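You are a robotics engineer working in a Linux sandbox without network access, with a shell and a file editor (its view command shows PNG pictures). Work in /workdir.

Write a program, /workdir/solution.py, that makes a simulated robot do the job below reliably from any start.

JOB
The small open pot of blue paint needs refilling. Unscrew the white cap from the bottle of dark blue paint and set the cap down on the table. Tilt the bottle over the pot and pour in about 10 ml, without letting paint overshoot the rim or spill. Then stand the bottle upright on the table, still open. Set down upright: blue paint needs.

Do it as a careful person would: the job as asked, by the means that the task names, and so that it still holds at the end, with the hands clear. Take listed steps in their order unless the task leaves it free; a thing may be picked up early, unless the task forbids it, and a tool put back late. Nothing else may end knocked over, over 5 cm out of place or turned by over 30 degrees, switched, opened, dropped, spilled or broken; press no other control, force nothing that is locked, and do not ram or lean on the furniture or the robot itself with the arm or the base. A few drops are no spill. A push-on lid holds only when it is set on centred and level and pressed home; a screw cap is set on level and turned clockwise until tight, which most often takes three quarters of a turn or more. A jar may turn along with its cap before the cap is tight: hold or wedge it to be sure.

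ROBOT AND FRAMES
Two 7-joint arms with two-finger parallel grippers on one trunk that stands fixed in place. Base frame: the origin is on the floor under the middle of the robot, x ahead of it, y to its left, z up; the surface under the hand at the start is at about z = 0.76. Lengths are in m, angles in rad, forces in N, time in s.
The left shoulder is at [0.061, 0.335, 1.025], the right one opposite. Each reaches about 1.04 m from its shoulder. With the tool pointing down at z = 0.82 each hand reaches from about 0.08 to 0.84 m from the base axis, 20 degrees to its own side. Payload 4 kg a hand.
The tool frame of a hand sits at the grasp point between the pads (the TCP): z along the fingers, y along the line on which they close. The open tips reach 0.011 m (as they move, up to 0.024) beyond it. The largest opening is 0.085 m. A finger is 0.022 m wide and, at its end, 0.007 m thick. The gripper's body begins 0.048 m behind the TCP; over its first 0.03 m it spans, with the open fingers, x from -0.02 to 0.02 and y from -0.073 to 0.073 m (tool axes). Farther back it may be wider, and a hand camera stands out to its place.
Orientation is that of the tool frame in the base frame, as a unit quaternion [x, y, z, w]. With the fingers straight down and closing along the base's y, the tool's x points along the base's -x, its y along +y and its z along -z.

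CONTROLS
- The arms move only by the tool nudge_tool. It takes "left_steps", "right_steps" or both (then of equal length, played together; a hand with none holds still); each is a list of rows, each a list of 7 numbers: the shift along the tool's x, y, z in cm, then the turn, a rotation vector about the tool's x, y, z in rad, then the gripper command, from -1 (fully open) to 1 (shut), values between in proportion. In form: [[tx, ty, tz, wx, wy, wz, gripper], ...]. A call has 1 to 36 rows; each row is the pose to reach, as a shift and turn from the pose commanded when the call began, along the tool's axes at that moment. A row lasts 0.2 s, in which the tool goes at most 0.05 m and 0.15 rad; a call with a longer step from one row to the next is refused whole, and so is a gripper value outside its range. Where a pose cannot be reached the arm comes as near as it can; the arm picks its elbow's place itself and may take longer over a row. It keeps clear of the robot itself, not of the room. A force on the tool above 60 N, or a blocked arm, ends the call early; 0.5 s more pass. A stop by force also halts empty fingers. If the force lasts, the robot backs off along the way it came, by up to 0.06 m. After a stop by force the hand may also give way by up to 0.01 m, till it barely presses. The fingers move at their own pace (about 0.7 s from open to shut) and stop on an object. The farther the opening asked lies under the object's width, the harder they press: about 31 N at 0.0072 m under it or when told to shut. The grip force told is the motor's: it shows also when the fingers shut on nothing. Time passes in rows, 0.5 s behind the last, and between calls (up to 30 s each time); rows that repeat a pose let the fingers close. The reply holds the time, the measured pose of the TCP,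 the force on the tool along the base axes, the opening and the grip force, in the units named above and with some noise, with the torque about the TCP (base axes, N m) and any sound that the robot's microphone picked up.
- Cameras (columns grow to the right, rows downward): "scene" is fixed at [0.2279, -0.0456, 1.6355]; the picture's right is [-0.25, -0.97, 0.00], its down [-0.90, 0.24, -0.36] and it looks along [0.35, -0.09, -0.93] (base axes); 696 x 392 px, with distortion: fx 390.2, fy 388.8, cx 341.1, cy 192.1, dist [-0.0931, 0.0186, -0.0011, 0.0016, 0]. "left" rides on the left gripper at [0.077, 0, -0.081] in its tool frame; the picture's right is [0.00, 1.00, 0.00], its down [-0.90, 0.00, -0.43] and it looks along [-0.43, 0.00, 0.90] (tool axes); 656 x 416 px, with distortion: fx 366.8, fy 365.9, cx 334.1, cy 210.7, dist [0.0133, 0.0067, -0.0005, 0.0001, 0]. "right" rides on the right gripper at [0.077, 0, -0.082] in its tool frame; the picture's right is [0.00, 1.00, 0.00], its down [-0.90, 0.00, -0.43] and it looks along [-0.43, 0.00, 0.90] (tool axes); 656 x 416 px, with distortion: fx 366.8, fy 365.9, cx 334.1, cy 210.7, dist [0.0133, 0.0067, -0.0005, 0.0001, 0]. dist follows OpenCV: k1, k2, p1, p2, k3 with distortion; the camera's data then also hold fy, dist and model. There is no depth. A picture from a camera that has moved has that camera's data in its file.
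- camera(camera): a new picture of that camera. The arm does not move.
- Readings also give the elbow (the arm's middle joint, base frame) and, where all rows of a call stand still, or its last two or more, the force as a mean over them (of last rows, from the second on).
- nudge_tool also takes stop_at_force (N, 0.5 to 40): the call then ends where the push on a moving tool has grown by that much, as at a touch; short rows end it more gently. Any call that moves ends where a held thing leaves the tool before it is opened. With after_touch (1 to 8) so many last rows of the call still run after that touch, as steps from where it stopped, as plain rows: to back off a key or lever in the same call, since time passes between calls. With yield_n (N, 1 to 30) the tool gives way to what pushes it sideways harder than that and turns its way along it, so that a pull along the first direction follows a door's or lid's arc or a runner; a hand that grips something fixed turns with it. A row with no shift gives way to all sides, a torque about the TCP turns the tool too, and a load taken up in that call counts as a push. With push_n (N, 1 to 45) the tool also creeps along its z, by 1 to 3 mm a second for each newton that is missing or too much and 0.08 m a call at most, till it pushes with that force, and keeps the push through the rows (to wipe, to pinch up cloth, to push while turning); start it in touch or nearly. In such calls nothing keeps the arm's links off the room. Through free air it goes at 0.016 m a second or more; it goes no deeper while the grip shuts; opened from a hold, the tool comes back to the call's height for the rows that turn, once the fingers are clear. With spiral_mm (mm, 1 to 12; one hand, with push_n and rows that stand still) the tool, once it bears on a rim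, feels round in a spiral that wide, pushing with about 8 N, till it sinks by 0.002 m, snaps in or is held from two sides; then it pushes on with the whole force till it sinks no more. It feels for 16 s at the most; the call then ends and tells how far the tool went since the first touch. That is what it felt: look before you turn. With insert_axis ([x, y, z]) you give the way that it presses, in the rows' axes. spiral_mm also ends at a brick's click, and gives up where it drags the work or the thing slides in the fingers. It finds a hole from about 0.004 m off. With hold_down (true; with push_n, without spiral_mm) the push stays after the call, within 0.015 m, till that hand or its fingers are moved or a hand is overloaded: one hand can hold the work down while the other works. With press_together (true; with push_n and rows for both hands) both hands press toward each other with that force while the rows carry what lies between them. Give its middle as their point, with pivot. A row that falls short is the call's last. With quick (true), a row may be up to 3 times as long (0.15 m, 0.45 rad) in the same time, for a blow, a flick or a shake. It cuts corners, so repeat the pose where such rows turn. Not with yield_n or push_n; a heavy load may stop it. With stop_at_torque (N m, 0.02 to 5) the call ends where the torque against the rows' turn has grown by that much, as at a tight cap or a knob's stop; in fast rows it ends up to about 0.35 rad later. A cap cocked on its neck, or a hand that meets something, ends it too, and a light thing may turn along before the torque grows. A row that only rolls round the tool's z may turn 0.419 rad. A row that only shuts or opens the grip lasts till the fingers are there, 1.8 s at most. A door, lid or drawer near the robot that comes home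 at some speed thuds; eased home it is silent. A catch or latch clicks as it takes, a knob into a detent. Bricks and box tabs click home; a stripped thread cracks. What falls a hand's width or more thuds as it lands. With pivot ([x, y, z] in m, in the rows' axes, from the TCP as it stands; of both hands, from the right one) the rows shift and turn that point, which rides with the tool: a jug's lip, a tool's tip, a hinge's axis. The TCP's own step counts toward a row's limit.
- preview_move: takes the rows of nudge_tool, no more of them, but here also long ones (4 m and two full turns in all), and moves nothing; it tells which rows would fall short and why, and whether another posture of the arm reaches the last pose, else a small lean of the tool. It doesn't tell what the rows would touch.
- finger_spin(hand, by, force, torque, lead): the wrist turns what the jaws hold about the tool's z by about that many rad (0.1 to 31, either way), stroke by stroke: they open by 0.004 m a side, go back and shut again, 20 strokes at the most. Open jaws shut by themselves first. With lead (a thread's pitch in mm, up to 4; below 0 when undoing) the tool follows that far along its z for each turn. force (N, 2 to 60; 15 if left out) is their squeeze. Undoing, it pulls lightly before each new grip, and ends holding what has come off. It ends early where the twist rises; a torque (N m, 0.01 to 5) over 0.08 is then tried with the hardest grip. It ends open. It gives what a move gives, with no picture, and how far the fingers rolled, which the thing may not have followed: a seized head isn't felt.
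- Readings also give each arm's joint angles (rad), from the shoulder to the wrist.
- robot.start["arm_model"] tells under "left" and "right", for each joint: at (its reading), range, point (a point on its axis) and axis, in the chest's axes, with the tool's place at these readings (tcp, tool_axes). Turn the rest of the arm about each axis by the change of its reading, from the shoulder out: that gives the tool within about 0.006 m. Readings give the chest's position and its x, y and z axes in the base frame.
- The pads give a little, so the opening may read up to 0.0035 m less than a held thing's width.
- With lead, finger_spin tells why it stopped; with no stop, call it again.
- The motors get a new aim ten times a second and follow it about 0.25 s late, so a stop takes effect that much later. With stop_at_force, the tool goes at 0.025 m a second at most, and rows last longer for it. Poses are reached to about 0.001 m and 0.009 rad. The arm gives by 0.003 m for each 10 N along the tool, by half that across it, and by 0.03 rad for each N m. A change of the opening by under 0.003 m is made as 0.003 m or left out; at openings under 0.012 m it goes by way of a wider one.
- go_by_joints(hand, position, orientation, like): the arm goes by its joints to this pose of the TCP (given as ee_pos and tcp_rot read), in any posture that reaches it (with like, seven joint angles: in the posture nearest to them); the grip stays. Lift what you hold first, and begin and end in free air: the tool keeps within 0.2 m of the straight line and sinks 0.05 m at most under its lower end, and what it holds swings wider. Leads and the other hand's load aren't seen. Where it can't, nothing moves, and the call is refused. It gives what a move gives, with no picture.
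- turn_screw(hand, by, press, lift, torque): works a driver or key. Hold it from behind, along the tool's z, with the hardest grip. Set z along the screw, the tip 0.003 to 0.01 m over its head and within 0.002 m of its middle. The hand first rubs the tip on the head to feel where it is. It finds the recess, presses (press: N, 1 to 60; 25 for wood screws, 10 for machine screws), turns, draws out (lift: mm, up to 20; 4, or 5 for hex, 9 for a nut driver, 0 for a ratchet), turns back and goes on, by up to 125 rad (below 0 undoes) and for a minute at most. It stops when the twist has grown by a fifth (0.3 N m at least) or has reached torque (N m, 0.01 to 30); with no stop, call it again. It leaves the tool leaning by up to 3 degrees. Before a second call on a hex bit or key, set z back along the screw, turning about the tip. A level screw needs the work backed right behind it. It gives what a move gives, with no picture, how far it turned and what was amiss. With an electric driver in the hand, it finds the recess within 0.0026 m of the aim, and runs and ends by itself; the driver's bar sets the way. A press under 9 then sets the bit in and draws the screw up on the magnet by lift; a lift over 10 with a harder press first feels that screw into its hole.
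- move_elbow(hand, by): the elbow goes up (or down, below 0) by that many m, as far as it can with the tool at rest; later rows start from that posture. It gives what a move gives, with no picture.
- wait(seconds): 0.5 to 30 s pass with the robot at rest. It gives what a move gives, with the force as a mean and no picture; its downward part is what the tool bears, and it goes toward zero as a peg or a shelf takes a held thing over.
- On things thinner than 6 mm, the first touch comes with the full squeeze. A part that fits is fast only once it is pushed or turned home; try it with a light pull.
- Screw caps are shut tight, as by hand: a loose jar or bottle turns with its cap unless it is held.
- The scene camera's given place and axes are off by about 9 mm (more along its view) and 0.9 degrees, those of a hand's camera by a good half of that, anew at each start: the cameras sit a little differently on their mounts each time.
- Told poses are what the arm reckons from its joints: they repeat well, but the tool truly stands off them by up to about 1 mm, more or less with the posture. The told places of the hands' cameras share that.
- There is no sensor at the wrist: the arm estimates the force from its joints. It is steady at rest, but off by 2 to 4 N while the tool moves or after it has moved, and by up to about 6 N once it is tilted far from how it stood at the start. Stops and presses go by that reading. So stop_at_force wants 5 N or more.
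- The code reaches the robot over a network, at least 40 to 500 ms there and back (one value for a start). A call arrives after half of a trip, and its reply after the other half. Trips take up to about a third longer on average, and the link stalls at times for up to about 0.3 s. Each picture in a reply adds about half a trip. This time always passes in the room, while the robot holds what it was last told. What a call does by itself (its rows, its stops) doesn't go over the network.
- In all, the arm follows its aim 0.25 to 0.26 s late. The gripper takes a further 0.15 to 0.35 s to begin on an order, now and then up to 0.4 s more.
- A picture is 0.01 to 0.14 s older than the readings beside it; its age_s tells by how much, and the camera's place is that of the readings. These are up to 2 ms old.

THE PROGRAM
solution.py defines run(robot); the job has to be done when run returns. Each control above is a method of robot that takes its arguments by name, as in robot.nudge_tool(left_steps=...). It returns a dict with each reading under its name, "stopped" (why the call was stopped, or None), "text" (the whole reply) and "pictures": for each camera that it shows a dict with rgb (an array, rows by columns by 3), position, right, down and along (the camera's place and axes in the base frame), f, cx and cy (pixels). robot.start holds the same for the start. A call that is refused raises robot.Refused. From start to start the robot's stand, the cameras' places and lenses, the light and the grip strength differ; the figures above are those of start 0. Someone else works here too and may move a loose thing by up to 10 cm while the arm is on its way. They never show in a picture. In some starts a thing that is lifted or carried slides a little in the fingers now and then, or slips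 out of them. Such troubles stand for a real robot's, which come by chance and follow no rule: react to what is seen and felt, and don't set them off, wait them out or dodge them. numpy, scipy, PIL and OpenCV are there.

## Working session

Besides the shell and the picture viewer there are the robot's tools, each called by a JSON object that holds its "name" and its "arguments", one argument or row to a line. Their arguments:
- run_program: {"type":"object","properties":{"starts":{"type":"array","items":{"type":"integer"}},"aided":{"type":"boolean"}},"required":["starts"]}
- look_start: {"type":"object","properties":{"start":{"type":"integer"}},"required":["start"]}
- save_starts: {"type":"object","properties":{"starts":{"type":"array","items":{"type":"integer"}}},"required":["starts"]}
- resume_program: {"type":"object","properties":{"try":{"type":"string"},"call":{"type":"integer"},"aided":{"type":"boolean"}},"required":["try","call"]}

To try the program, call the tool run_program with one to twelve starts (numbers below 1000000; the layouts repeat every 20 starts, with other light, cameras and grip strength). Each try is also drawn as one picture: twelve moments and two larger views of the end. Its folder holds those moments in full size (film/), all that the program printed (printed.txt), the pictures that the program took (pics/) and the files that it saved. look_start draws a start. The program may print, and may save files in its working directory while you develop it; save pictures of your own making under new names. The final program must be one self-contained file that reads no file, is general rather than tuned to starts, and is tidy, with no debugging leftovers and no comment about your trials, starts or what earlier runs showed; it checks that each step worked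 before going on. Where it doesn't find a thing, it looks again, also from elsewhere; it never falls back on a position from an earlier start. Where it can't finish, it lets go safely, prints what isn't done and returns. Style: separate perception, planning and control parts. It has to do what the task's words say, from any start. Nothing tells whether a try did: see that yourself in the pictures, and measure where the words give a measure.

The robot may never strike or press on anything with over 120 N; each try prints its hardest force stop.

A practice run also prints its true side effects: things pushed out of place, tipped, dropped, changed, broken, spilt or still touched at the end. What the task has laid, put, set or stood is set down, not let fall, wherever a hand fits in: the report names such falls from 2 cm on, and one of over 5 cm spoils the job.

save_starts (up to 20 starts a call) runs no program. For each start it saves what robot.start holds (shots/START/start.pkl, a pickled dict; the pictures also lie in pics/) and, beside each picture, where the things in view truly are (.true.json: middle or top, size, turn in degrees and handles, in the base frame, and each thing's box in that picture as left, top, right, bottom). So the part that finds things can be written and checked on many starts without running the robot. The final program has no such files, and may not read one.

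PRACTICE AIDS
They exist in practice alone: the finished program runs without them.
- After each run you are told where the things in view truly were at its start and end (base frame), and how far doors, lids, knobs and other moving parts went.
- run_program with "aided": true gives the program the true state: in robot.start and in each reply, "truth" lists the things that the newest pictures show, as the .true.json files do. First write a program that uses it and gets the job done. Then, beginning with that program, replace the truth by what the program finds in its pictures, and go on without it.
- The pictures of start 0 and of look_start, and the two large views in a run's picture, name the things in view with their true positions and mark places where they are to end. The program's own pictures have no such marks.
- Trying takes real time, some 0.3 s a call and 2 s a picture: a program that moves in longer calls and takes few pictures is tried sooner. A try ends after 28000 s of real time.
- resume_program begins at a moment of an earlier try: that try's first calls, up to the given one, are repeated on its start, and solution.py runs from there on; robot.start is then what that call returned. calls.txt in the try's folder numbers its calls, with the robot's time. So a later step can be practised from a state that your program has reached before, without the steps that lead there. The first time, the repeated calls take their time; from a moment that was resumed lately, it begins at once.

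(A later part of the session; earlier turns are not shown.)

View /workdir/pics/m_scene0.png

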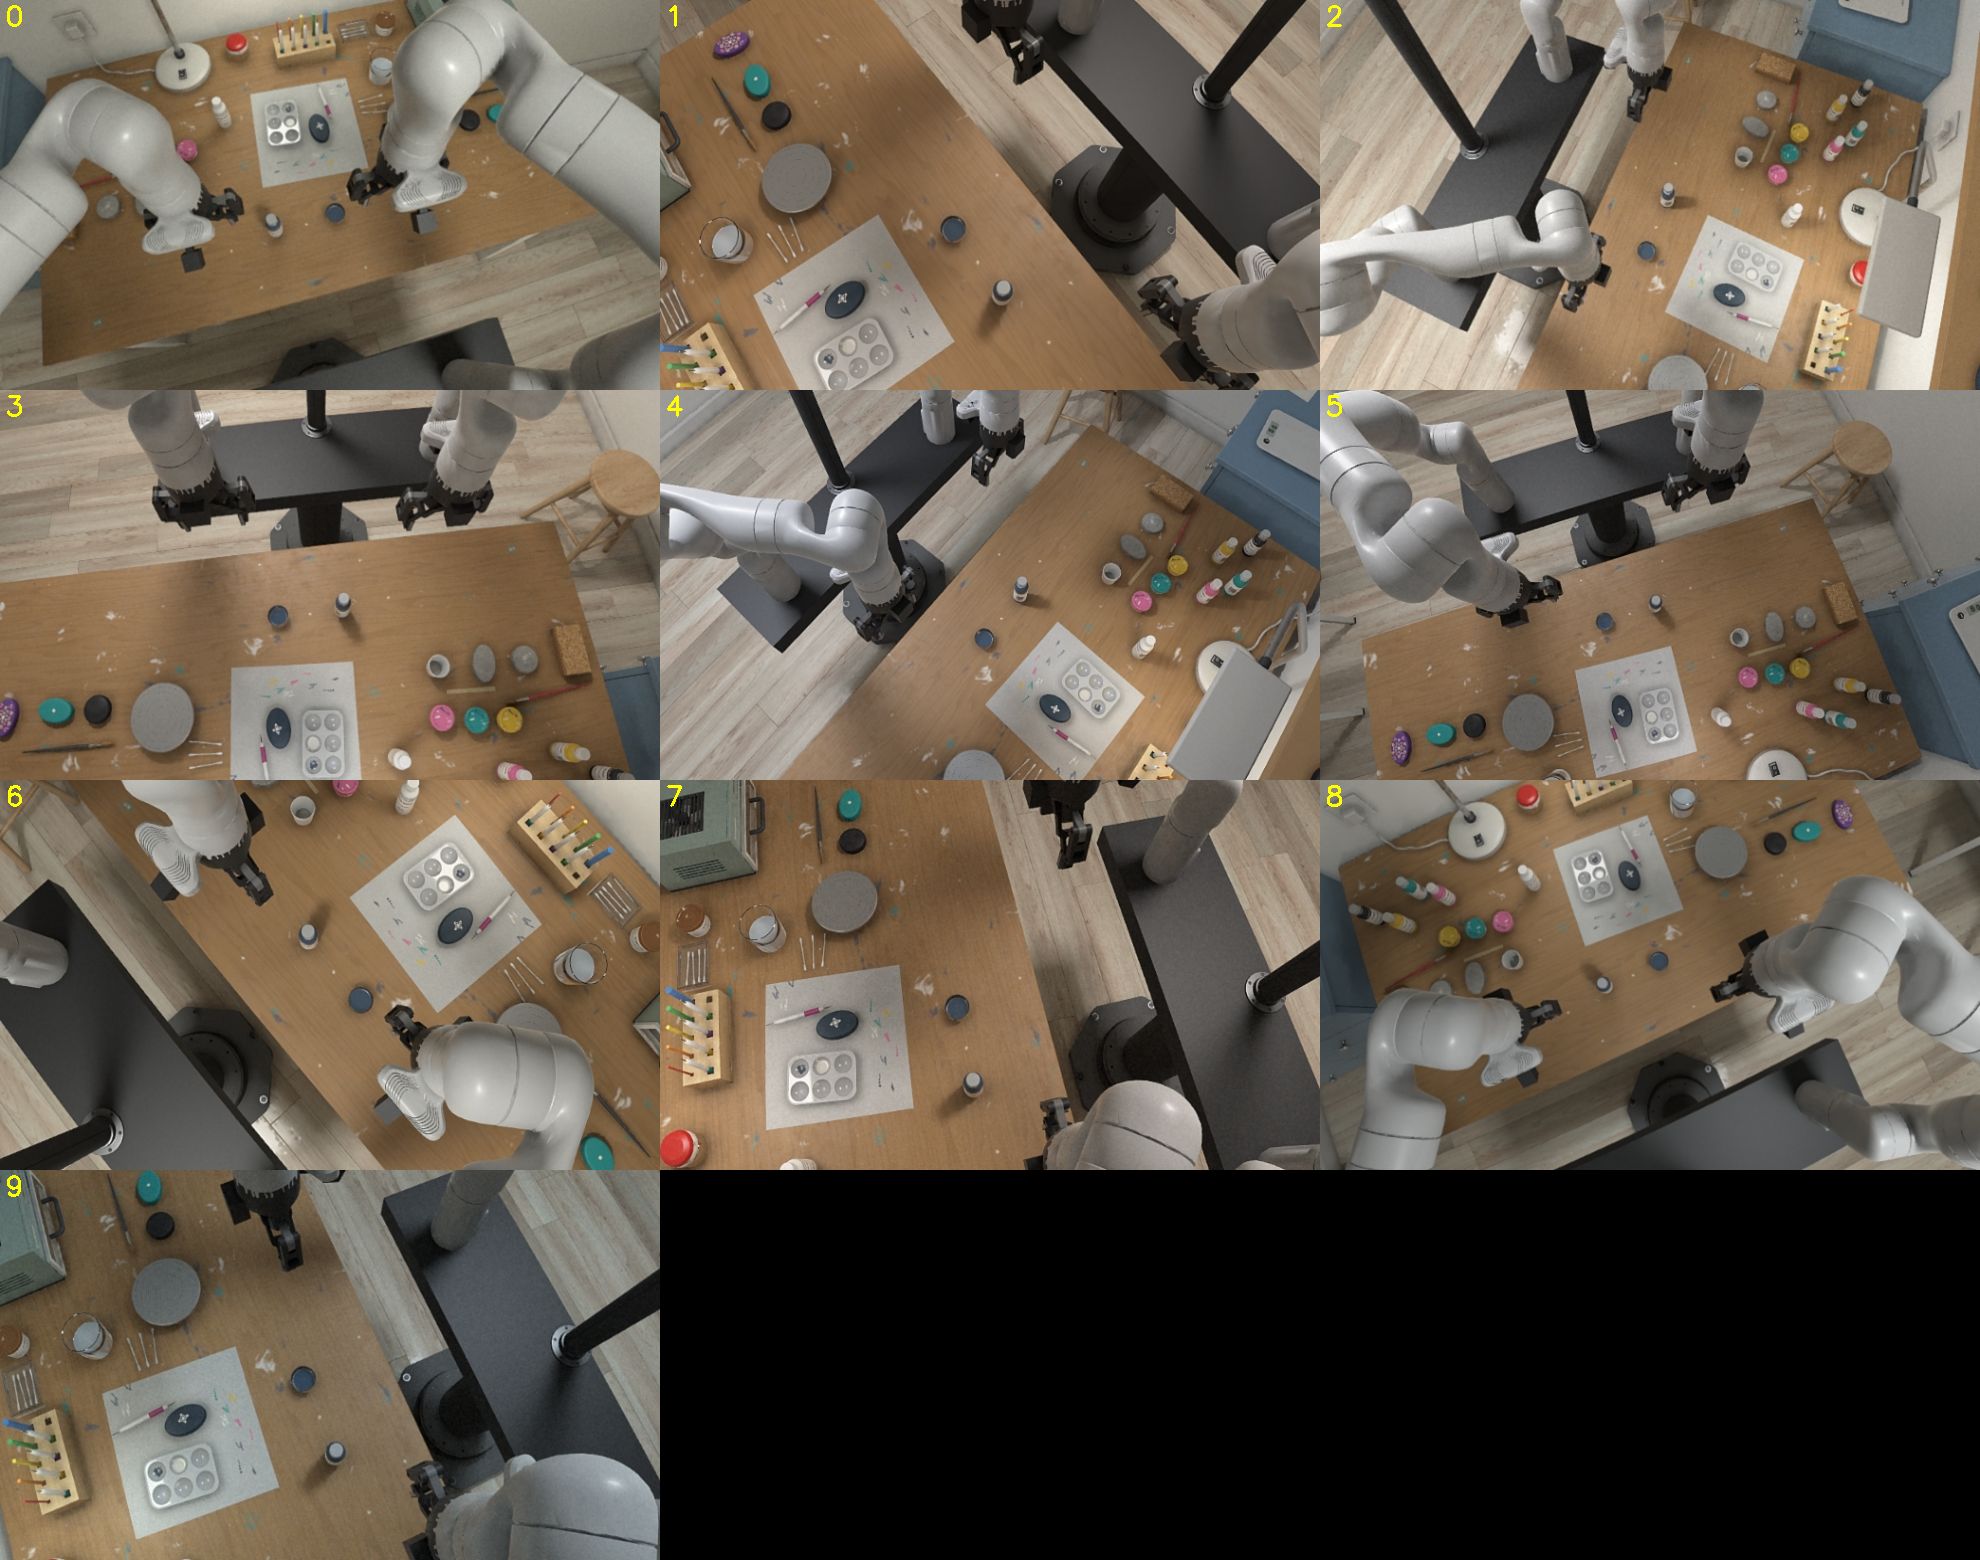

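View /workdir/pics/m_right0.png

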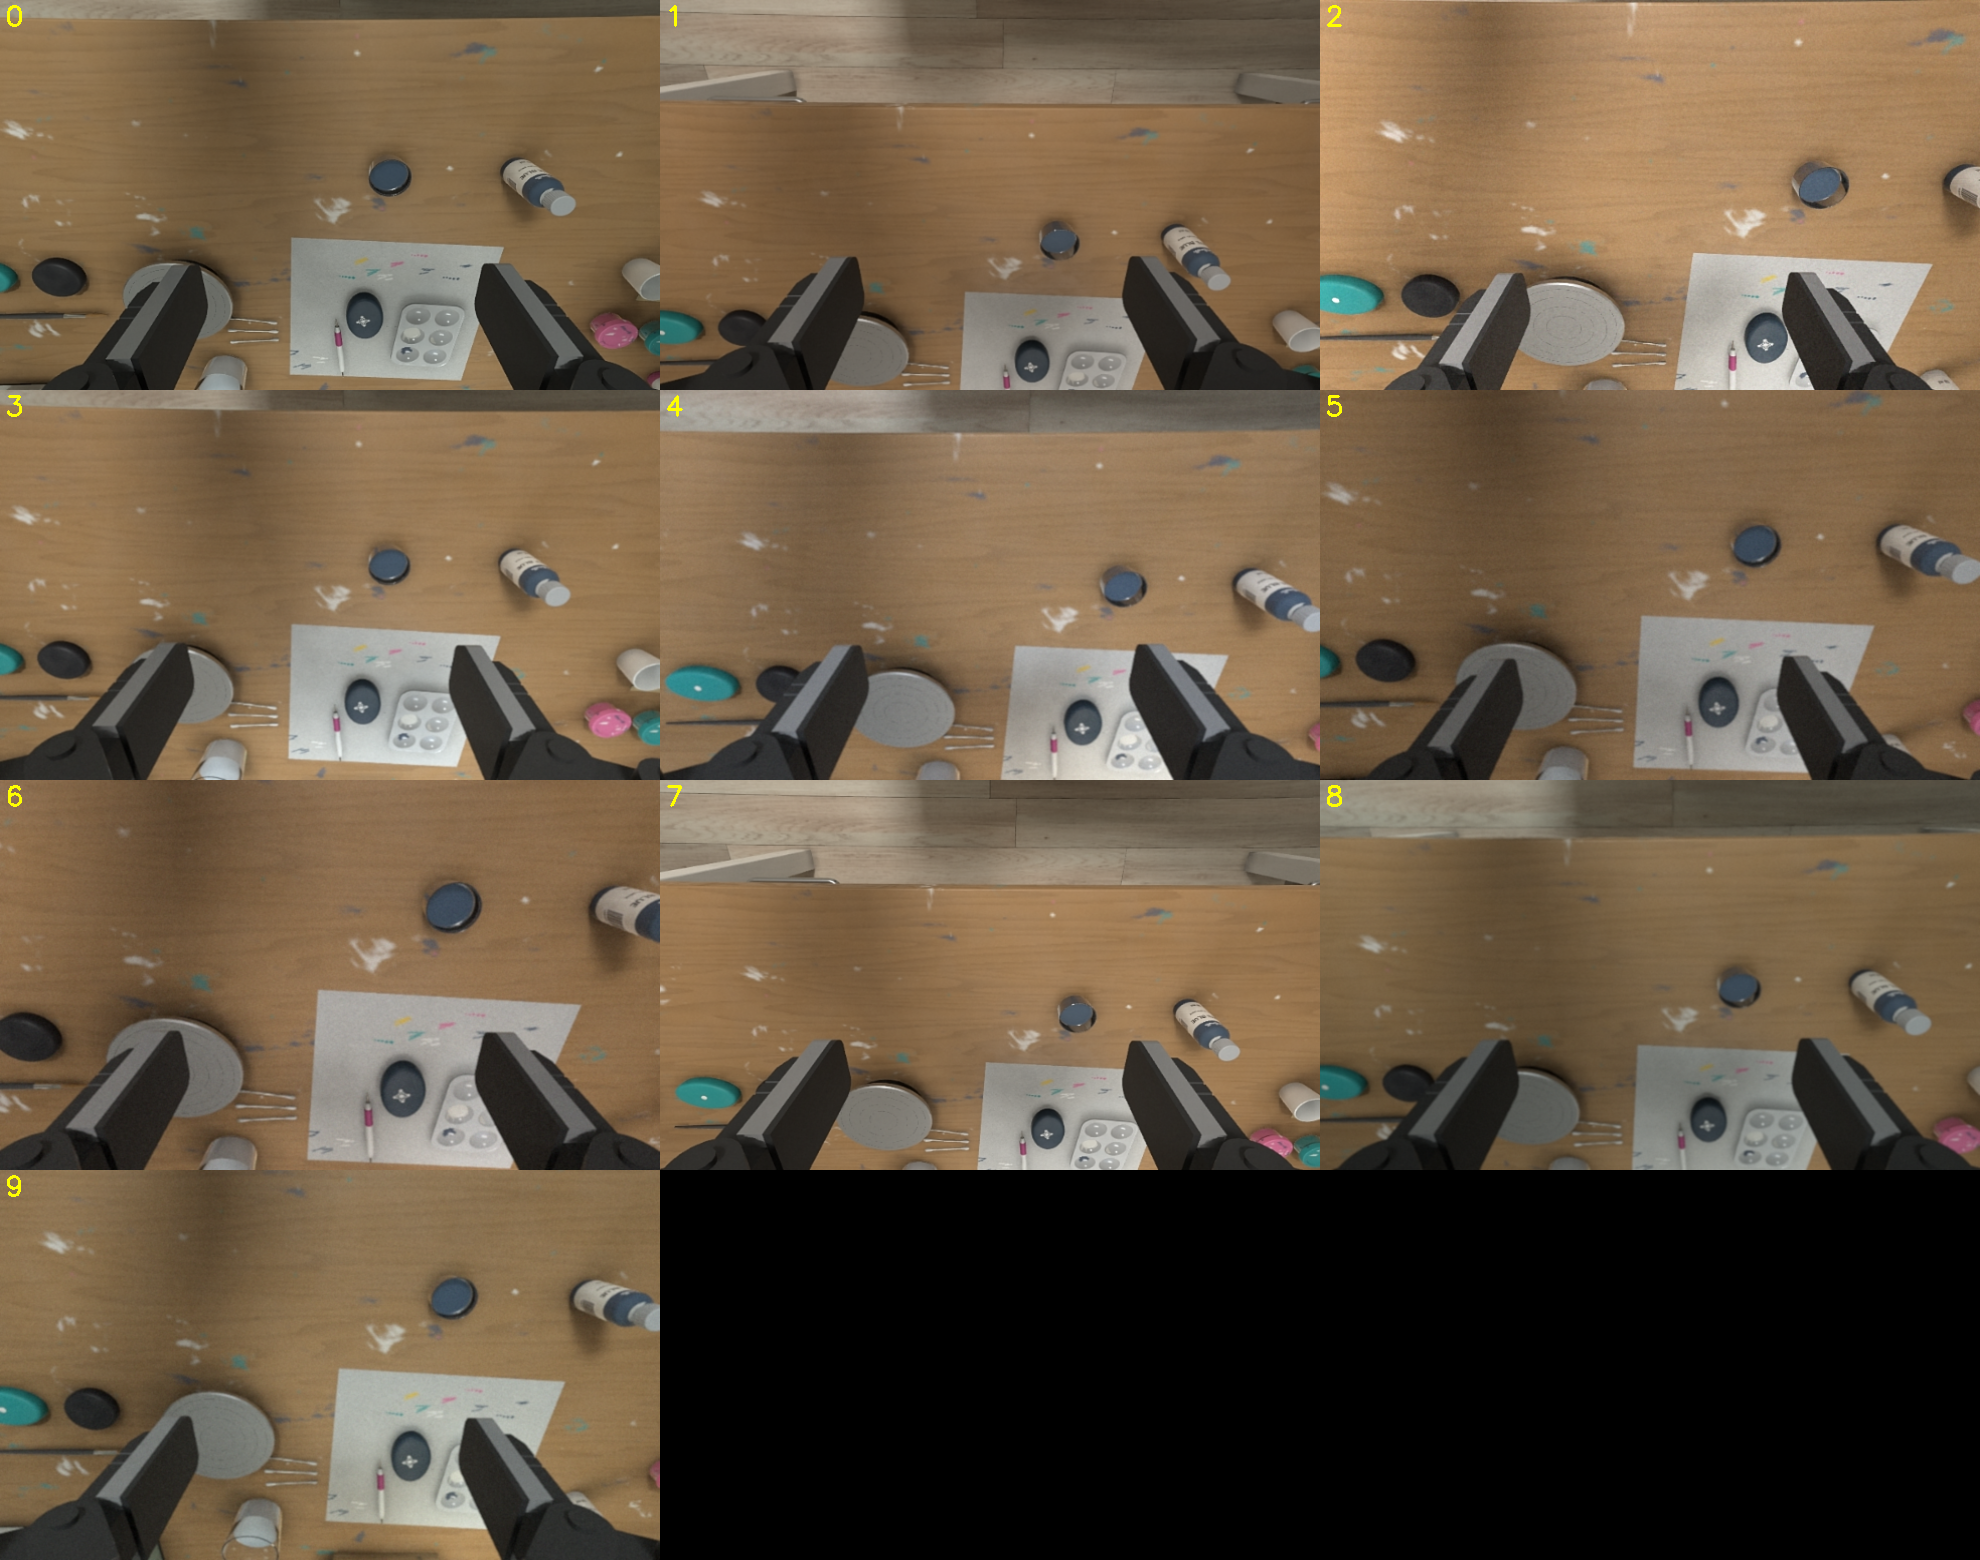

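```bash
mkdir -p /workdir/dev; cd /workdir/dev; cat > kin.py <<'E'
import pickle,numpy as np
from scipy.spatial.transform import Rotation as Ro
from scipy.optimize import least_squares
S=pickle.load(open('/workdir/shots/0/start.pkl','rb'))
CH=np.array(S['chest position'])
def fk(side,q,pts=False):
    m=S['arm_model'][side]; R=np.eye(3); t=np.zeros(3); P=[]
    for i in range(7):
        a=np.array(m['axis'][i]); a/=np.linalg.norm(a); p=np.array(m['point'][i])
        P.append(R@p+t+CH)
        Ri=Ro.from_rotvec(a*(q[i]-m['at'][i])).as_matrix()
        t=R@(p-Ri@p)+t; R=R@Ri
    out=(R@np.array(m['tcp'])+t+CH, R@np.array(m['tool_axes']).T)
    return out+(np.array(P),) if pts else out
def ik(side,p,Rm,q0,w=0.01):
    rg=np.array(S['arm_model'][side]['range'])
    q=np.clip(q0,rg[:,0]+1e-3,rg[:,1]-1e-3)
    for ww in (w,1e-4):
        qq=q.copy()
        def f(q):
            a,B=fk(side,q)
            return np.r_[a-p,0.3*Ro.from_matrix(B@Rm.T).as_rotvec(),ww*(q-qq)]
        r=least_squares(f,q,bounds=(rg[:,0],rg[:,1])); q=r.x
    return q,np.linalg.norm(r.fun[:6])
def frame(az,pitch):
    """tool z heads along az, pitched down by pitch; camera on top"""
    d=np.array([np.cos(az),np.sin(az),0]);u=np.array([0,0,1.])
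    z=d*np.cos(pitch)-u*np.sin(pitch); x=d*np.sin(pitch)+u*np.cos(pitch)
    return np.c_[x,np.cross(z,x),z]
if __name__=='__main__':
    np.set_printoptions(precision=2,suppress=True,linewidth=150)
    r=np.radians
    for b in ([0.49,0,0.8],[0.59,0.05,0.8]):
      for az in (-90,-70,-50):
        q=np.array(S['left_joint angles']);print('left az',az,b)
        for a in np.linspace(-180,az,6): q,e=ik('left',np.array([0.45,0.15,1.0]),frame(r(a),r(90)),q)
        for pt in np.linspace(90,10,6): q,e=ik('left',np.array([0.45,0.15,0.95]),frame(r(az),r(pt)),q)
        q,e=ik('left',np.array(b),frame(r(az),r(10)),q);print(' grasp',q,round(e,4),fk('left',q,1)[2][3])
        for pt in np.linspace(10,120,7):
            q,e=ik('left',np.array(b)+[0,-0.1,0.03],frame(r(az),r(pt)),q)
        print(' pour ',q,round(e,4),fk('left',q,1)[2][3])
      q=np.array(S['right_joint angles'])
      for a in range(180,-140,-45):
        q,e=ik('right',np.array(b)+[0,0,0.056],frame(r(a),r(90)),q);print('right',a,q,round(e,4))
E
python3 kin.py
python3 - <<'E'
import pickle,cv2,numpy as np
s=pickle.load(open('/workdir/shots/2/start.pkl','rb'));a=s['pictures']['right']['rgb'][130:260,440:656,::-1]
s=pickle.load(open('/workdir/shots/2/start.pkl','rb'));b=s['pictures']['left']['rgb'][150:280,60:276,::-1]
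s=pickle.load(open('/workdir/shots/8/start.pkl','rb'));c=s['pictures']['scene']['rgb'][190:320,130:346,::-1]
s=pickle.load(open('/workdir/shots/6/start.pkl','rb'));d=s['pictures']['scene']['rgb'][0:130,100:316,::-1]
cv2.imwrite('/workdir/pics/z.png',cv2.resize(np.vstack([np.hstack([a,b]),np.hstack([c,d])]),None,fx=3,fy=3,interpolation=cv2.INTER_CUBIC))
E
```

```text
left az -90 [0.49, 0, 0.8]
 grasp [-0.43  1.43 -0.72  1.79 -1.14  0.71  2.89] 0.0 [0.44 0.51 1.09]
 pour  [ 1.    1.36  0.55  0.27 -0.18  1.94  0.77] 0.0 [ 0.29 -0.01  1.11]
left az -70 [0.49, 0, 0.8]
 grasp [-0.78  2.17 -1.42  2.1  -0.72 -0.36  2.88] 0.0 [0.3  0.58 0.79]
 pour  [ 0.63  1.44 -1.45  0.63 -1.73 -2.04  3.05] 0.0482 [0.4  0.09 1.09]
left az -50 [0.49, 0, 0.8]
 grasp [ 0.65  1.35  0.29  2.34 -2.78  1.99  3.05] 0.0 [0.39 0.09 1.11]
 pour  [ 0.72  1.42 -1.03  0.26 -2.16 -2.04  3.05] 0.0291 [0.38 0.06 1.09]
right 180 [ 0.32  0.82 -0.61  1.41  0.5   1.07  2.12] 0.0
right 135 [ 0.42  0.77 -0.41  1.42  0.33  1.02  1.45] 0.0
right 90 [ 0.53  0.74 -0.21  1.42  0.17  0.99  0.79] 0.0
right 45 [ 0.65  0.73 -0.    1.43  0.    0.99  0.13] 0.0
right 0 [ 0.77  0.73  0.2   1.43 -0.16  0.99 -0.53] 0.0
right -45 [ 0.88  0.75  0.41  1.44 -0.32  1.02 -1.19] 0.0
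right -90 [ 0.99  0.78  0.6   1.44 -0.47  1.06 -1.86] 0.0
right -135 [ 1.08  0.83  0.79  1.45 -0.62  1.12 -2.54] 0.0
left az -90 [0.59, 0.05, 0.8]
 grasp [-0.39  1.42 -0.62  1.42 -0.95  0.98  2.55] 0.0 [0.44 0.49 1.09]
 pour  [ 0.83  1.47  2.38  0.03 -1.98  2.02  0.89] 0.0153 [0.35 0.03 1.06]
left az -70 [0.59, 0.05, 0.8]
 grasp [-0.68  1.68 -1.08  1.8  -1.24  0.28  3.05] 0.0 [0.38 0.6  0.98]
 pour  [ 0.46  1.47 -1.6   0.75 -1.52 -2.04  3.05] 0.0912 [0.44 0.15 1.07]
left az -50 [0.59, 0.05, 0.8]
 grasp [ 0.44  1.28  0.37  2.11 -2.55  1.78  2.96] 0.0 [0.43 0.16 1.14]
 pour  [ 0.68  1.43  0.21  0.06 -0.09  2.04  0.25] 0.0537 [0.39 0.07 1.08]
right 180 [ 0.43  1.05 -0.56  0.86  0.5   1.33  2.28] 0.0
right 135 [ 0.47  1.03 -0.41  0.87  0.36  1.31  1.56] 0.0
right 90 [ 0.53  1.   -0.25  0.87  0.22  1.29  0.84] 0.0
right 45 [ 0.59  0.99 -0.09  0.87  0.08  1.28  0.13] 0.0
right 0 [ 0.65  0.99  0.07  0.88 -0.06  1.28 -0.59] 0.0
right -45 [ 0.71  0.99  0.23  0.88 -0.2   1.29 -1.3 ] 0.0
right -90 [ 0.77  1.    0.39  0.89 -0.34  1.31 -2.02] 0.0
right -135 [ 0.82  1.02  0.55  0.89 -0.47  1.33 -2.75] 0.0
```

View /workdir/pics/z.png

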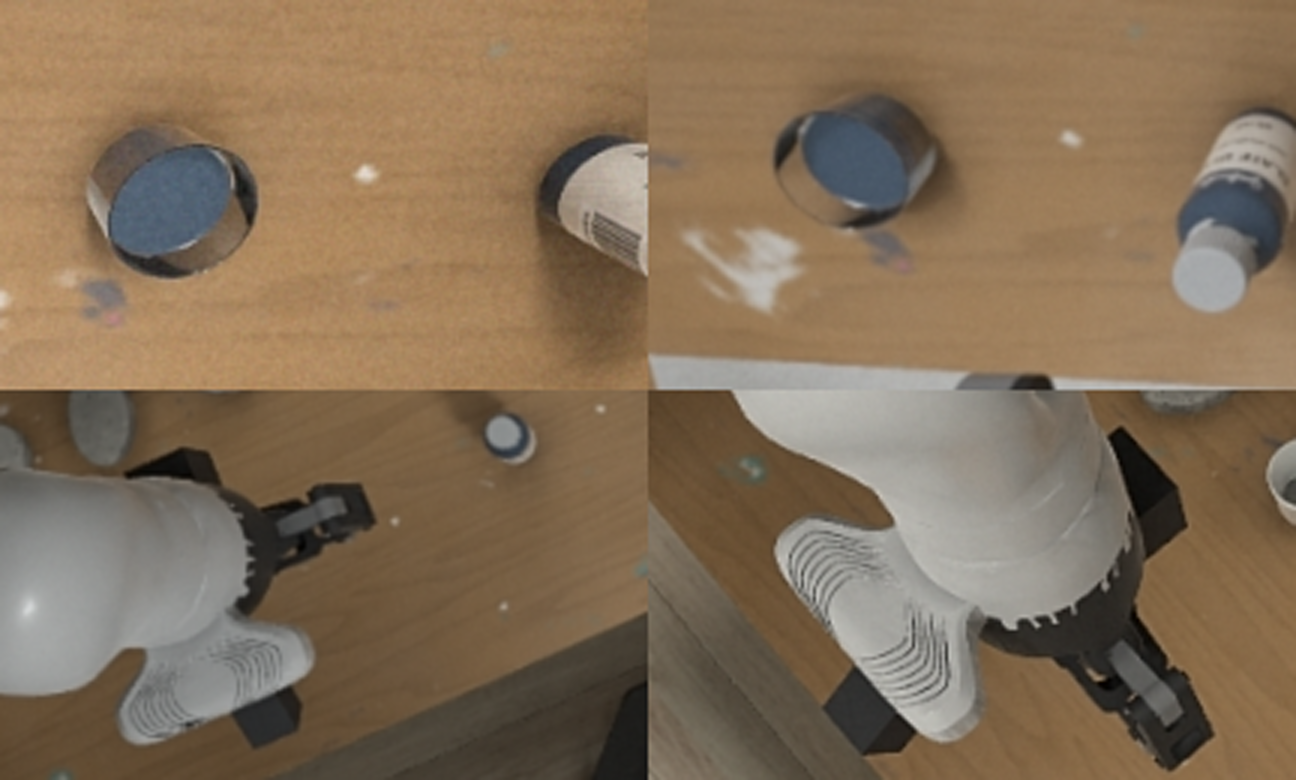

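```bash
cd /workdir/dev; cat > lib0.py <<'E'
import numpy as np, cv2, pickle, time
from scipy.spatial.transform import Rotation as Ro
np.set_printoptions(precision=4,suppress=True,linewidth=170)
r=np.radians
UP=np.array([0,0,1.])
def heading(az): return np.array([np.cos(az),np.sin(az),0.])
def frame(az,pitch):
    d=heading(az)
    z=d*np.cos(pitch)-UP*np.sin(pitch); x=d*np.sin(pitch)+UP*np.cos(pitch)
    return np.c_[x,np.cross(z,x),z]
def rot(v): return Ro.from_rotvec(v).as_matrix()
def rv(M): return Ro.from_matrix(M).as_rotvec()
def gripcmd(w): return float(np.clip(1-2*w/0.085,-1,1))
class Rig:
    def __init__(s,robot):
        s.robot=robot; s.last=robot.start; s.grip={'left':-1,'right':-1}; s.n=0
        s.cmd={h:s.pose(h) for h in s.grip}
    def pose(s,h): return np.array(s.last[h+'_ee_pos']),Ro.from_quat(s.last[h+'_tcp_rot']).as_matrix()
    def took(s,rep):
        s.last={**s.last,**rep}; return rep
    def rows(s,h,poses,grip=None):
        p0,R0=s.cmd[h]; g=s.grip[h] if grip is None else grip
        return [[*map(float,R0.T@(p-p0)*100),*map(float,rv(R0.T@Rm)),g] for p,Rm in poses]
    def path(s,h,way,v=0.04,w=0.13):
        out=[];p0,R0=s.cmd[h]
        for p,Rm in way:
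            d=rv(Rm@R0.T); n=max(1,int(np.ceil(max(np.linalg.norm(p-p0)/v,np.linalg.norm(d)/w))))
            out+=[(p0+(p-p0)*k/n,rot(d*k/n)@R0) for k in range(1,n+1)]
            p0,R0=p,Rm
        return out
    def play(s,paths,**kw):
        n=max(map(len,paths.values()))
        paths={h:P+[P[-1]]*(n-len(P)) for h,P in paths.items()}
        for i in range(0,n,36):
            rep=s.took(s.robot.nudge_tool(**{h+'_steps':s.rows(h,P[i:i+36]) for h,P in paths.items()},**kw))
            for h,P in paths.items():
                t=P[i:i+36][-1]; m=s.pose(h)
                e=(np.linalg.norm(m[0]-t[0]),np.linalg.norm(rv(m[1]@t[1].T)))
                print(' play',h,len(P[i:i+36]),'t=%.1f'%rep['clock'],m[0],'err %.4f %.3f'%e,'F',rep[h+'_force'],'w',rep[h+'_width'],rep[h+'_gripper_force'],'q',np.round(rep[h+'_joint angles'],2),rep['stopped'],list(rep.get('pictures',{})))
                s.cmd[h]=m if rep['stopped'] or e[0]>0.006 or e[1]>0.04 else t
            if rep['stopped']: break
        return rep
    def move(s,h,*way,v=0.04,w=0.13,**kw): return s.play({h:s.path(h,way,v,w)},**kw)
    def setgrip(s,h,g,n=1):
        s.grip[h]=g; return s.play({h:[s.cmd[h]]*n})
    def look(s,c,name=None):
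        rep=s.robot.camera(camera=c); p=rep['pictures'][c]
        if name: pickle.dump((p,{k:v for k,v in {**s.last,**rep}.items() if k not in('pictures',)}),open(name+'.pkl','wb'))
        s.seen=rep
        return p
def truth(rep,name):
    return [t for t in rep.get('truth',[]) if t['name']==name]
E
cat > e1.py <<'E'
def run(robot):
    g=Rig(robot)
    print(type(robot.start['truth']), str(robot.start['truth'])[:300])
    b=np.array([0.49,0,0.76]); pot=np.array([0.49,-0.15,0.76])
    az=r(-90); F=frame(az,r(10))
    pre=b+UP*0.04-F[:,2]*0.08
    L=g.path('left',[(np.array([0.49,0.15,1.0]),frame(az,r(90))),(pre+UP*0.08,F)])
    Rr=g.path('right',[(np.array([0.47,-0.15,0.92]),frame(r(180),r(90)))])
    rep=g.play({'left':L,'right':Rr}); print(rep['text']); print(rep.keys())
    g.look('left','a');g.look('right','b'); print(g.seen['text'],g.seen.keys())
    g.move('left',(pre,F))
    g.look('left','c');g.look('scene','d')
    print([t for t in g.seen['truth'] if 'blue p' in t['name']])
    rep=robot.preview_move(right_steps=g.rows('right',[(np.array([0.47,-0.15,0.92]),frame(r(-90),r(90)))])); print(rep)
    g.move('left',(b+UP*0.04,F),v=0.02)
    g.setgrip('left',1)
    g.look('left','e');g.look('right','f');g.look('scene','g')
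E
cat lib0.py e1.py > ../solution.py
```

```text
(no output)
```

{"name": "run_program", "arguments": {
  "starts": [0],
  "aided": true
}}

```text
start 0: the program ran to its end; ended at 17 s after 12 calls; force stops 0; side effects: paint blue is still touched; picture: runs/002_start0/film.png
truly, at the start (base frame, m): blue paint bottle middle [0.49, 0.0, 0.81], turned -90.0 degrees; blue paint pot middle [0.49, -0.15, 0.774], turned -90.0 degrees; craft table top [0.72, -0.15, 0.76], turned -90.0 degrees; paint bottle cap middle [0.49, 0.0, 0.856], turned -90.0 degrees; small mixing cup middle [0.645, 0.195, 0.78], turned -90.0 degrees; bare oval cement stone middle [0.65, 0.31, 0.769], turned -102.0 degrees; pink pot lid middle [0.75, 0.185, 0.784], turned -90.0 degrees; left table drawer middle [0.519, 0.23, 0.659], slid to 0.0 (shut 0.0, open 0.32); paint bottle cap middle [0.815, 0.075, 0.856], turned -78.0 degrees; pink paint pot middle [0.75, 0.185, 0.773], turned -90.0 degrees; wooden stirring stick middle [0.703, 0.27, 0.761], turned -94.0 degrees; teal pot lid middle [0.765, 0.26, 0.784], turned -90.0 degrees; white paint bottle middle [0.815, 0.075, 0.81], turned -78.0 degrees; teal paint pot middle [0.765, 0.26, 0.773], turned -90.0 degrees
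truly, at the end (base frame, m): blue paint bottle middle [0.489, 0.0, 0.81], turned -90.0 degrees; blue paint pot middle [0.49, -0.15, 0.774], turned -90.0 degrees; craft table top [0.72, -0.15, 0.76], turned -90.0 degrees; paint bottle cap middle [0.49, 0.0, 0.856], turned -90.0 degrees; small mixing cup middle [0.645, 0.195, 0.78], turned -90.0 degrees; left table drawer middle [0.519, 0.23, 0.659], slid to 0.0 (shut 0.0, open 0.32); paper towel middle [0.738, -0.138, 0.76], its own corners [[0.607, 0.01, 0.76], [0.589, -0.269, 0.76], [0.869, -0.287, 0.76], [0.887, -0.007, 0.76]], 100% lying open; paint palette middle [0.768, -0.078, 0.767], turned -96.0 degrees; slate blue oval stone middle [0.728, -0.17, 0.77], turned -87.0 degrees; pink pot lid middle [0.75, 0.185, 0.784], turned -90.0 degrees; pink paint pot middle [0.75, 0.185, 0.773], turned -90.0 degrees; white paint bottle middle [0.815, 0.075, 0.81], turned -78.0 degrees; paint bottle cap middle [0.815, 0.075, 0.856], turned -78.0 degrees; wooden stirring stick middle [0.703, 0.27, 0.761], turned -94.0 degrees; bare oval cement stone middle [0.65, 0.31, 0.769], turned -102.0 degrees; cotton swab middle [0.741, -0.335, 0.762], turned -100.0 degrees
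truly, parts that move: left table drawer slides from 0 (shut) to 320 (open) mm: 0 at the start, 0 to 0 on the way, 0 at the end; turntable plate turns from 0 (shut) to 360 (open) degrees: -0 at the start, -0 to -0 on the way, -0 at the end
me': 'craft table', 'top': [0.72, -0.15, 0.76], 'size': [1.46, 0.76], 'yaw': -90.0}, {'name': 'paint bottle cap', 'centre': [0.49, 0.0, 0.856], 'size': [0.023, 0.023, 0.015], 'yaw': -90.0, 'tilt': 0, 'foot_top_z': [0.848, 0.863]}, {'name': 'small mixing cup', 'centre': [0.645, 0.195, 0.78], 'size': [0.048, 0.047, 0.04], 'yaw': -90.0, 'tilt': 0, 'foot_top_z': [0.76, 0.8]}, {'name': 'left table drawer', 'centre': [0.519, 0.23, 0.659], 'handles': [[0.328, 0.23, 0.675]], 'moves': 'slides', 'axis': [-1.0, 0.0, 0.0], 'now': 0.0, 'shut_open': [0.0, 0.32]}, {'name': 'pink pot lid', 'centre': [0.75, 0.185, 0.784], 'size': [0.054, 0.054, 0.01], 'yaw': -90.0, 'tilt': 0, 'foot_top_z': [0.779, 0.789]}, {'name': 'pink paint pot', 'centre': [0.75, 0.185, 0.773], 'size': [0.046, 0.046, 0.025], 'yaw': -90.0, 'tilt': 0, 'foot_top_z': [0.76, 0.785]}, {'name': 'bare oval cement stone', 'centre': [0.65, 0.31, 0.769], 'size': [0.053, 0.083, 0.018], 'yaw': -102.0, 'tilt': 0, 'foot_top_z': [0.76, 0.778]}, {'name': 'wooden stirring stick', 'centre': [0.703, 0.27, 0.761], 'size': [0.114, 0.01, 0.002], 'yaw': -94.0, 'tilt': 0, 'foot_top_z': [0.76, 0.762]}, {'name': 'slate blue oval stone', 'centre': [0.728, -0.17, 0.77], 'size': [0.053, 0.083, 0.018], 'yaw': -87.0, 'tilt': 0, 'foot_top_z': [0.761, 0.779]}, {'name': 'paper towel', 'centre': [0.738, -0.138, 0.76], 'corners': [[0.887, -0.007, 0.76], [0.607, 0.01, 0.76], [0.589, -0.269, 0.76], [0.869, -0.287, 0.76]], 'top_z': 0.76, 'own_corners': [[0.607, 0.01, 0.76], [0.589, -0.269, 0.76], [0.869, -0.287, 0.76], [0.887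, -0.007, 0.76]], 'lies_open': 1.0}, {'name': 'paint palette', 'centre': [0.768, -0.078, 0.767], 'size': [0.091, 0.133, 0.012], 'yaw': -96.0, 'tilt': 0, 'foot_top_z': [0.761, 0.773]}, {'name': 'white paint bottle', 'centre': [0.815, 0.075, 0.81], 'size': [0.034, 0.034, 0.1], 'yaw': -78.0, 'tilt': 0, 'foot_top_z': [0.76, 0.86]}, {'name': 'paint bottle cap', 'centre': [0.815, 0.075, 0.856], 'size': [0.023, 0.023, 0.015], 'yaw': -78.0, 'tilt': 0, 'foot_top_z': [0.848, 0.863]}, {'name': 'teal pot lid', 'centre': [0.765, 0.26, 0.784], 'size': [0.054, 0.054, 0.01], 'yaw': -90.0, 'tilt': 0, 'foot_top_z': [0.779, 0.789]}], 'pictures': {}}
 play left 4 t=11.8 [ 0.4893 -0.0005  0.7993] err 0.0011 0.002 F [0.5, -3.8, 1.2] w 0.0851 0.0 q [-0.47  1.48 -0.8   1.78 -1.05  0.64  2.82] None []
 play left 1 t=14.7 [0.4897 0.0002 0.7996] err 0.0005 0.003 F [0.4, -3.6, 1.5] w 0.0338 30.5 q [-0.47  1.48 -0.8   1.79 -1.05  0.63  2.82] None []
```

```bash
cd /workdir/runs/002_start0; ls . pics; cut -c1-330 printed.txt | grep -v "^\(left\|right\)_\|chest"; cat calls.txt | cut -c1-150; python3 - <<'E'
import pickle,cv2,numpy as np
ims=[cv2.resize(pickle.load(open(n+'.pkl','rb'))[0]['rgb'][:,:,::-1],(656,416)) for n in 'bcefdg']
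cv2.imwrite('/workdir/pics/z.png',np.vstack([np.hstack(ims[i:i+2]) for i in (0,2,4)]))
E
```

```text
.:
a.pkl
b.pkl
c.pkl
calls.txt
d.pkl
e.pkl
f.pkl
film
film.png
g.pkl
pics
printed.txt
solution.py

pics:
000_left.json
000_left.png
000_right.json
000_right.png
000_scene.json
000_scene.png
003_left.json
003_left.png
004_right.json
004_right.png
006_left.json
006_left.png
007_scene.json
007_scene.png
012_left.json
012_left.png
013_right.json
013_right.png
014_scene.json
014_scene.png
<class 'list'> [{'name': 'blue paint bottle', 'centre': [0.49, 0.0, 0.81], 'size': [0.034, 0.034, 0.1], 'yaw': -90.0, 'tilt': 0, 'foot_top_z': [0.76, 0.86]}, {'name': 'blue paint pot', 'centre': [0.49, -0.15, 0.774], 'size': [0.048, 0.047, 0.028], 'yaw': -90.0, 'tilt': 0, 'foot_top_z': [0.76, 0.788]}, {'name': 'cr
 play left 24 t=5.6 [0.4897 0.0785 0.8939] err 0.0004 0.002 F [2.0, -2.2, 1.1] w 0.0851 0.2 q [-0.62  1.21 -0.77  1.87 -0.97  0.82  2.63] None []
 play right 24 t=5.6 [ 0.4699 -0.1501  0.9196] err 0.0004 0.003 F [-0.4, -1.2, 1.3] w 0.0851 0.0 q [-0.09  0.58 -0.76  1.68  0.45  1.06  2.32] None []
clock: 5.6
left joints allow a turn about the tool's z of: [2.269, -5.934]
right joints allow a turn about the tool's z of: [6.283, -1.396]
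dict_keys(['stopped', 'text', 'clock', 'left_ee_pos', 'left_tcp_rot', 'left_force', 'left_moment', 'left_width', 'left_gripper_force', 'left_joint angles', 'left_elbow', 'right_ee_pos', 'right_tcp_rot', 'right_force', 'right_moment', 'right_width', 'right_gripper_force', 'right_joint angles', 'right_elbow', "left joints allow a 
taken dict_keys(['stopped', 'text', 'taken', 'truth', 'pictures'])
 play left 2 t=8.2 [0.4901 0.0782 0.8134] err 0.0008 0.004 F [0.1, -3.6, 1.6] w 0.0851 0.0 q [-0.59  1.39 -0.7   1.79 -0.94  0.81  2.74] None []
[{'name': 'blue paint bottle', 'centre': [0.49, 0.0, 0.81], 'size': [0.034, 0.034, 0.1], 'yaw': -90.0, 'tilt': 0, 'foot_top_z': [0.76, 0.86]}, {'name': 'blue paint pot', 'centre': [0.49, -0.15, 0.774], 'size': [0.048, 0.047, 0.028], 'yaw': -90.0, 'tilt': 0, 'foot_top_z': [0.76, 0.788]}]
{'stopped': None, 'text': 'right hand would fall short: row 1 (row 1: joint 6, 7 at its end (1 is at the shoulder); short by 0.001 m and 0.105 rad; another posture of the arm reaches the last pose)', 'right hand would fall short': 'row 1 (row 1: joint 6, 7 at its end (1 is at the shoulder); short by 0.001 m and 0.105 rad; anothe
 play left 4 t=11.8 [ 0.4893 -0.0005  0.7993] err 0.0011 0.002 F [0.5, -3.8, 1.2] w 0.0851 0.0 q [-0.47  1.48 -0.8   1.78 -1.05  0.64  2.82] None []
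 play left 1 t=14.7 [0.4897 0.0002 0.7996] err 0.0005 0.003 F [0.4, -3.6, 1.5] w 0.0338 30.5 q [-0.47  1.48 -0.8   1.79 -1.05  0.63  2.82] None []
1 5.6 s nudge_tool
2 6.0 s camera
3 6.7 s camera
4 8.2 s nudge_tool
5 8.7 s camera
6 9.4 s camera
7 10.1 s preview_move
8 11.8 s nudge_tool
9 14.7 s nudge_tool
10 15.2 s camera
11 15.8 s camera
12 16.4 s camera
```

View /workdir/pics/z.png

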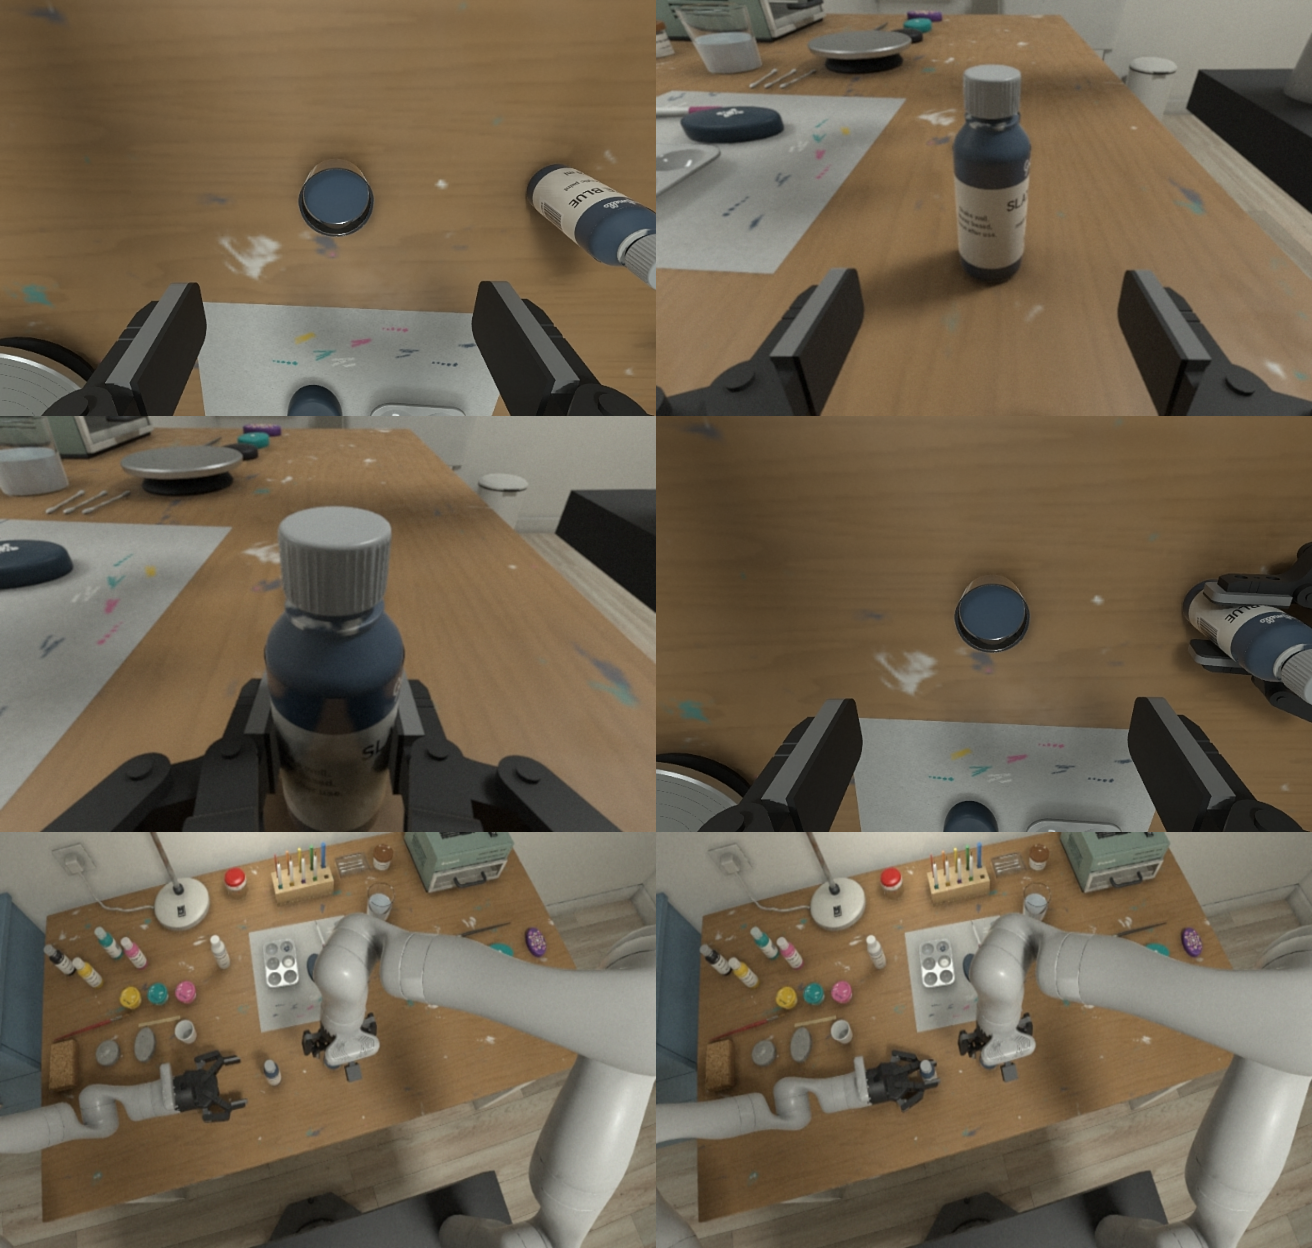

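```bash
cd /workdir/dev; cat > e2.py <<'E'
def show(rep):
    print(' | '.join(l for l in rep['text'].split('\n') if not l.startswith(('left_j','chest','left_el','right_el')))[:1200])
def tr(g):
    print([(t['name'],t['centre'],t['yaw'],t['tilt']) for t in g.seen['truth'] if 'blue p' in t['name'] or ('cap' in t['name'] and t['centre'][0]<0.7)])
def run(robot):
    g=Rig(robot); g.grip['left']=1
    b=np.array([0.49,0,0.76]); pot=np.array([0.49,-0.15,0.76])
    F=frame(r(200),r(90))
    g.grip['right']=gripcmd(0.042)
    g.move('right',(b+UP*0.15,F))
    g.look('right','a');g.look('left','b')
    g.move('right',(b+UP*0.104,F),v=0.01,stop_at_force=8)
    g.look('right','c');g.look('left','d')
    g.setgrip('right',1)
    g.look('left','e'); tr(g)
    rep=g.took(robot.finger_spin(hand='right',by=-3.0,force=30,torque=1.5,lead=-3)); show(rep)
    g.look('left','f'); tr(g)
    rep=g.took(robot.finger_spin(hand='right',by=-12.0,force=30,torque=1.5,lead=-3)); show(rep)
    g.look('left','g'); tr(g)
    g.look('right','h')
E
cat lib0.py e2.py > ../solution.py
cat > mo.py <<'E'
import pickle,cv2,numpy as np,sys
d=sys.argv[1]; names=sys.argv[2].split(','); cols=int(sys.argv[3]) if len(sys.argv)>3 else 2
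sc=float(sys.argv[4]) if len(sys.argv)>4 else 1
crop=[int(v) for v in sys.argv[5].split(',')] if len(sys.argv)>5 else None
ims=[]
for n in names:
    try: im=pickle.load(open(f'{d}/{n}.pkl','rb'))[0]['rgb'][:,:,::-1]
    except FileNotFoundError: im=cv2.imread(f'{d}/pics/{n}.png')
    im=cv2.resize(im,(656,416))
    if crop: im=im[crop[1]:crop[3],crop[0]:crop[2]]
    im=cv2.resize(im,None,fx=sc,fy=sc,interpolation=cv2.INTER_CUBIC if sc>1 else cv2.INTER_AREA)
    cv2.putText(im,n,(4,16),0,0.55,(0,255,255),1); ims.append(im)
while len(ims)%cols: ims.append(ims[0]*0)
cv2.imwrite('/workdir/pics/z.png',np.vstack([np.hstack(ims[i:i+cols]) for i in range(0,len(ims),cols)]))
E
```

```text
(no output)
```

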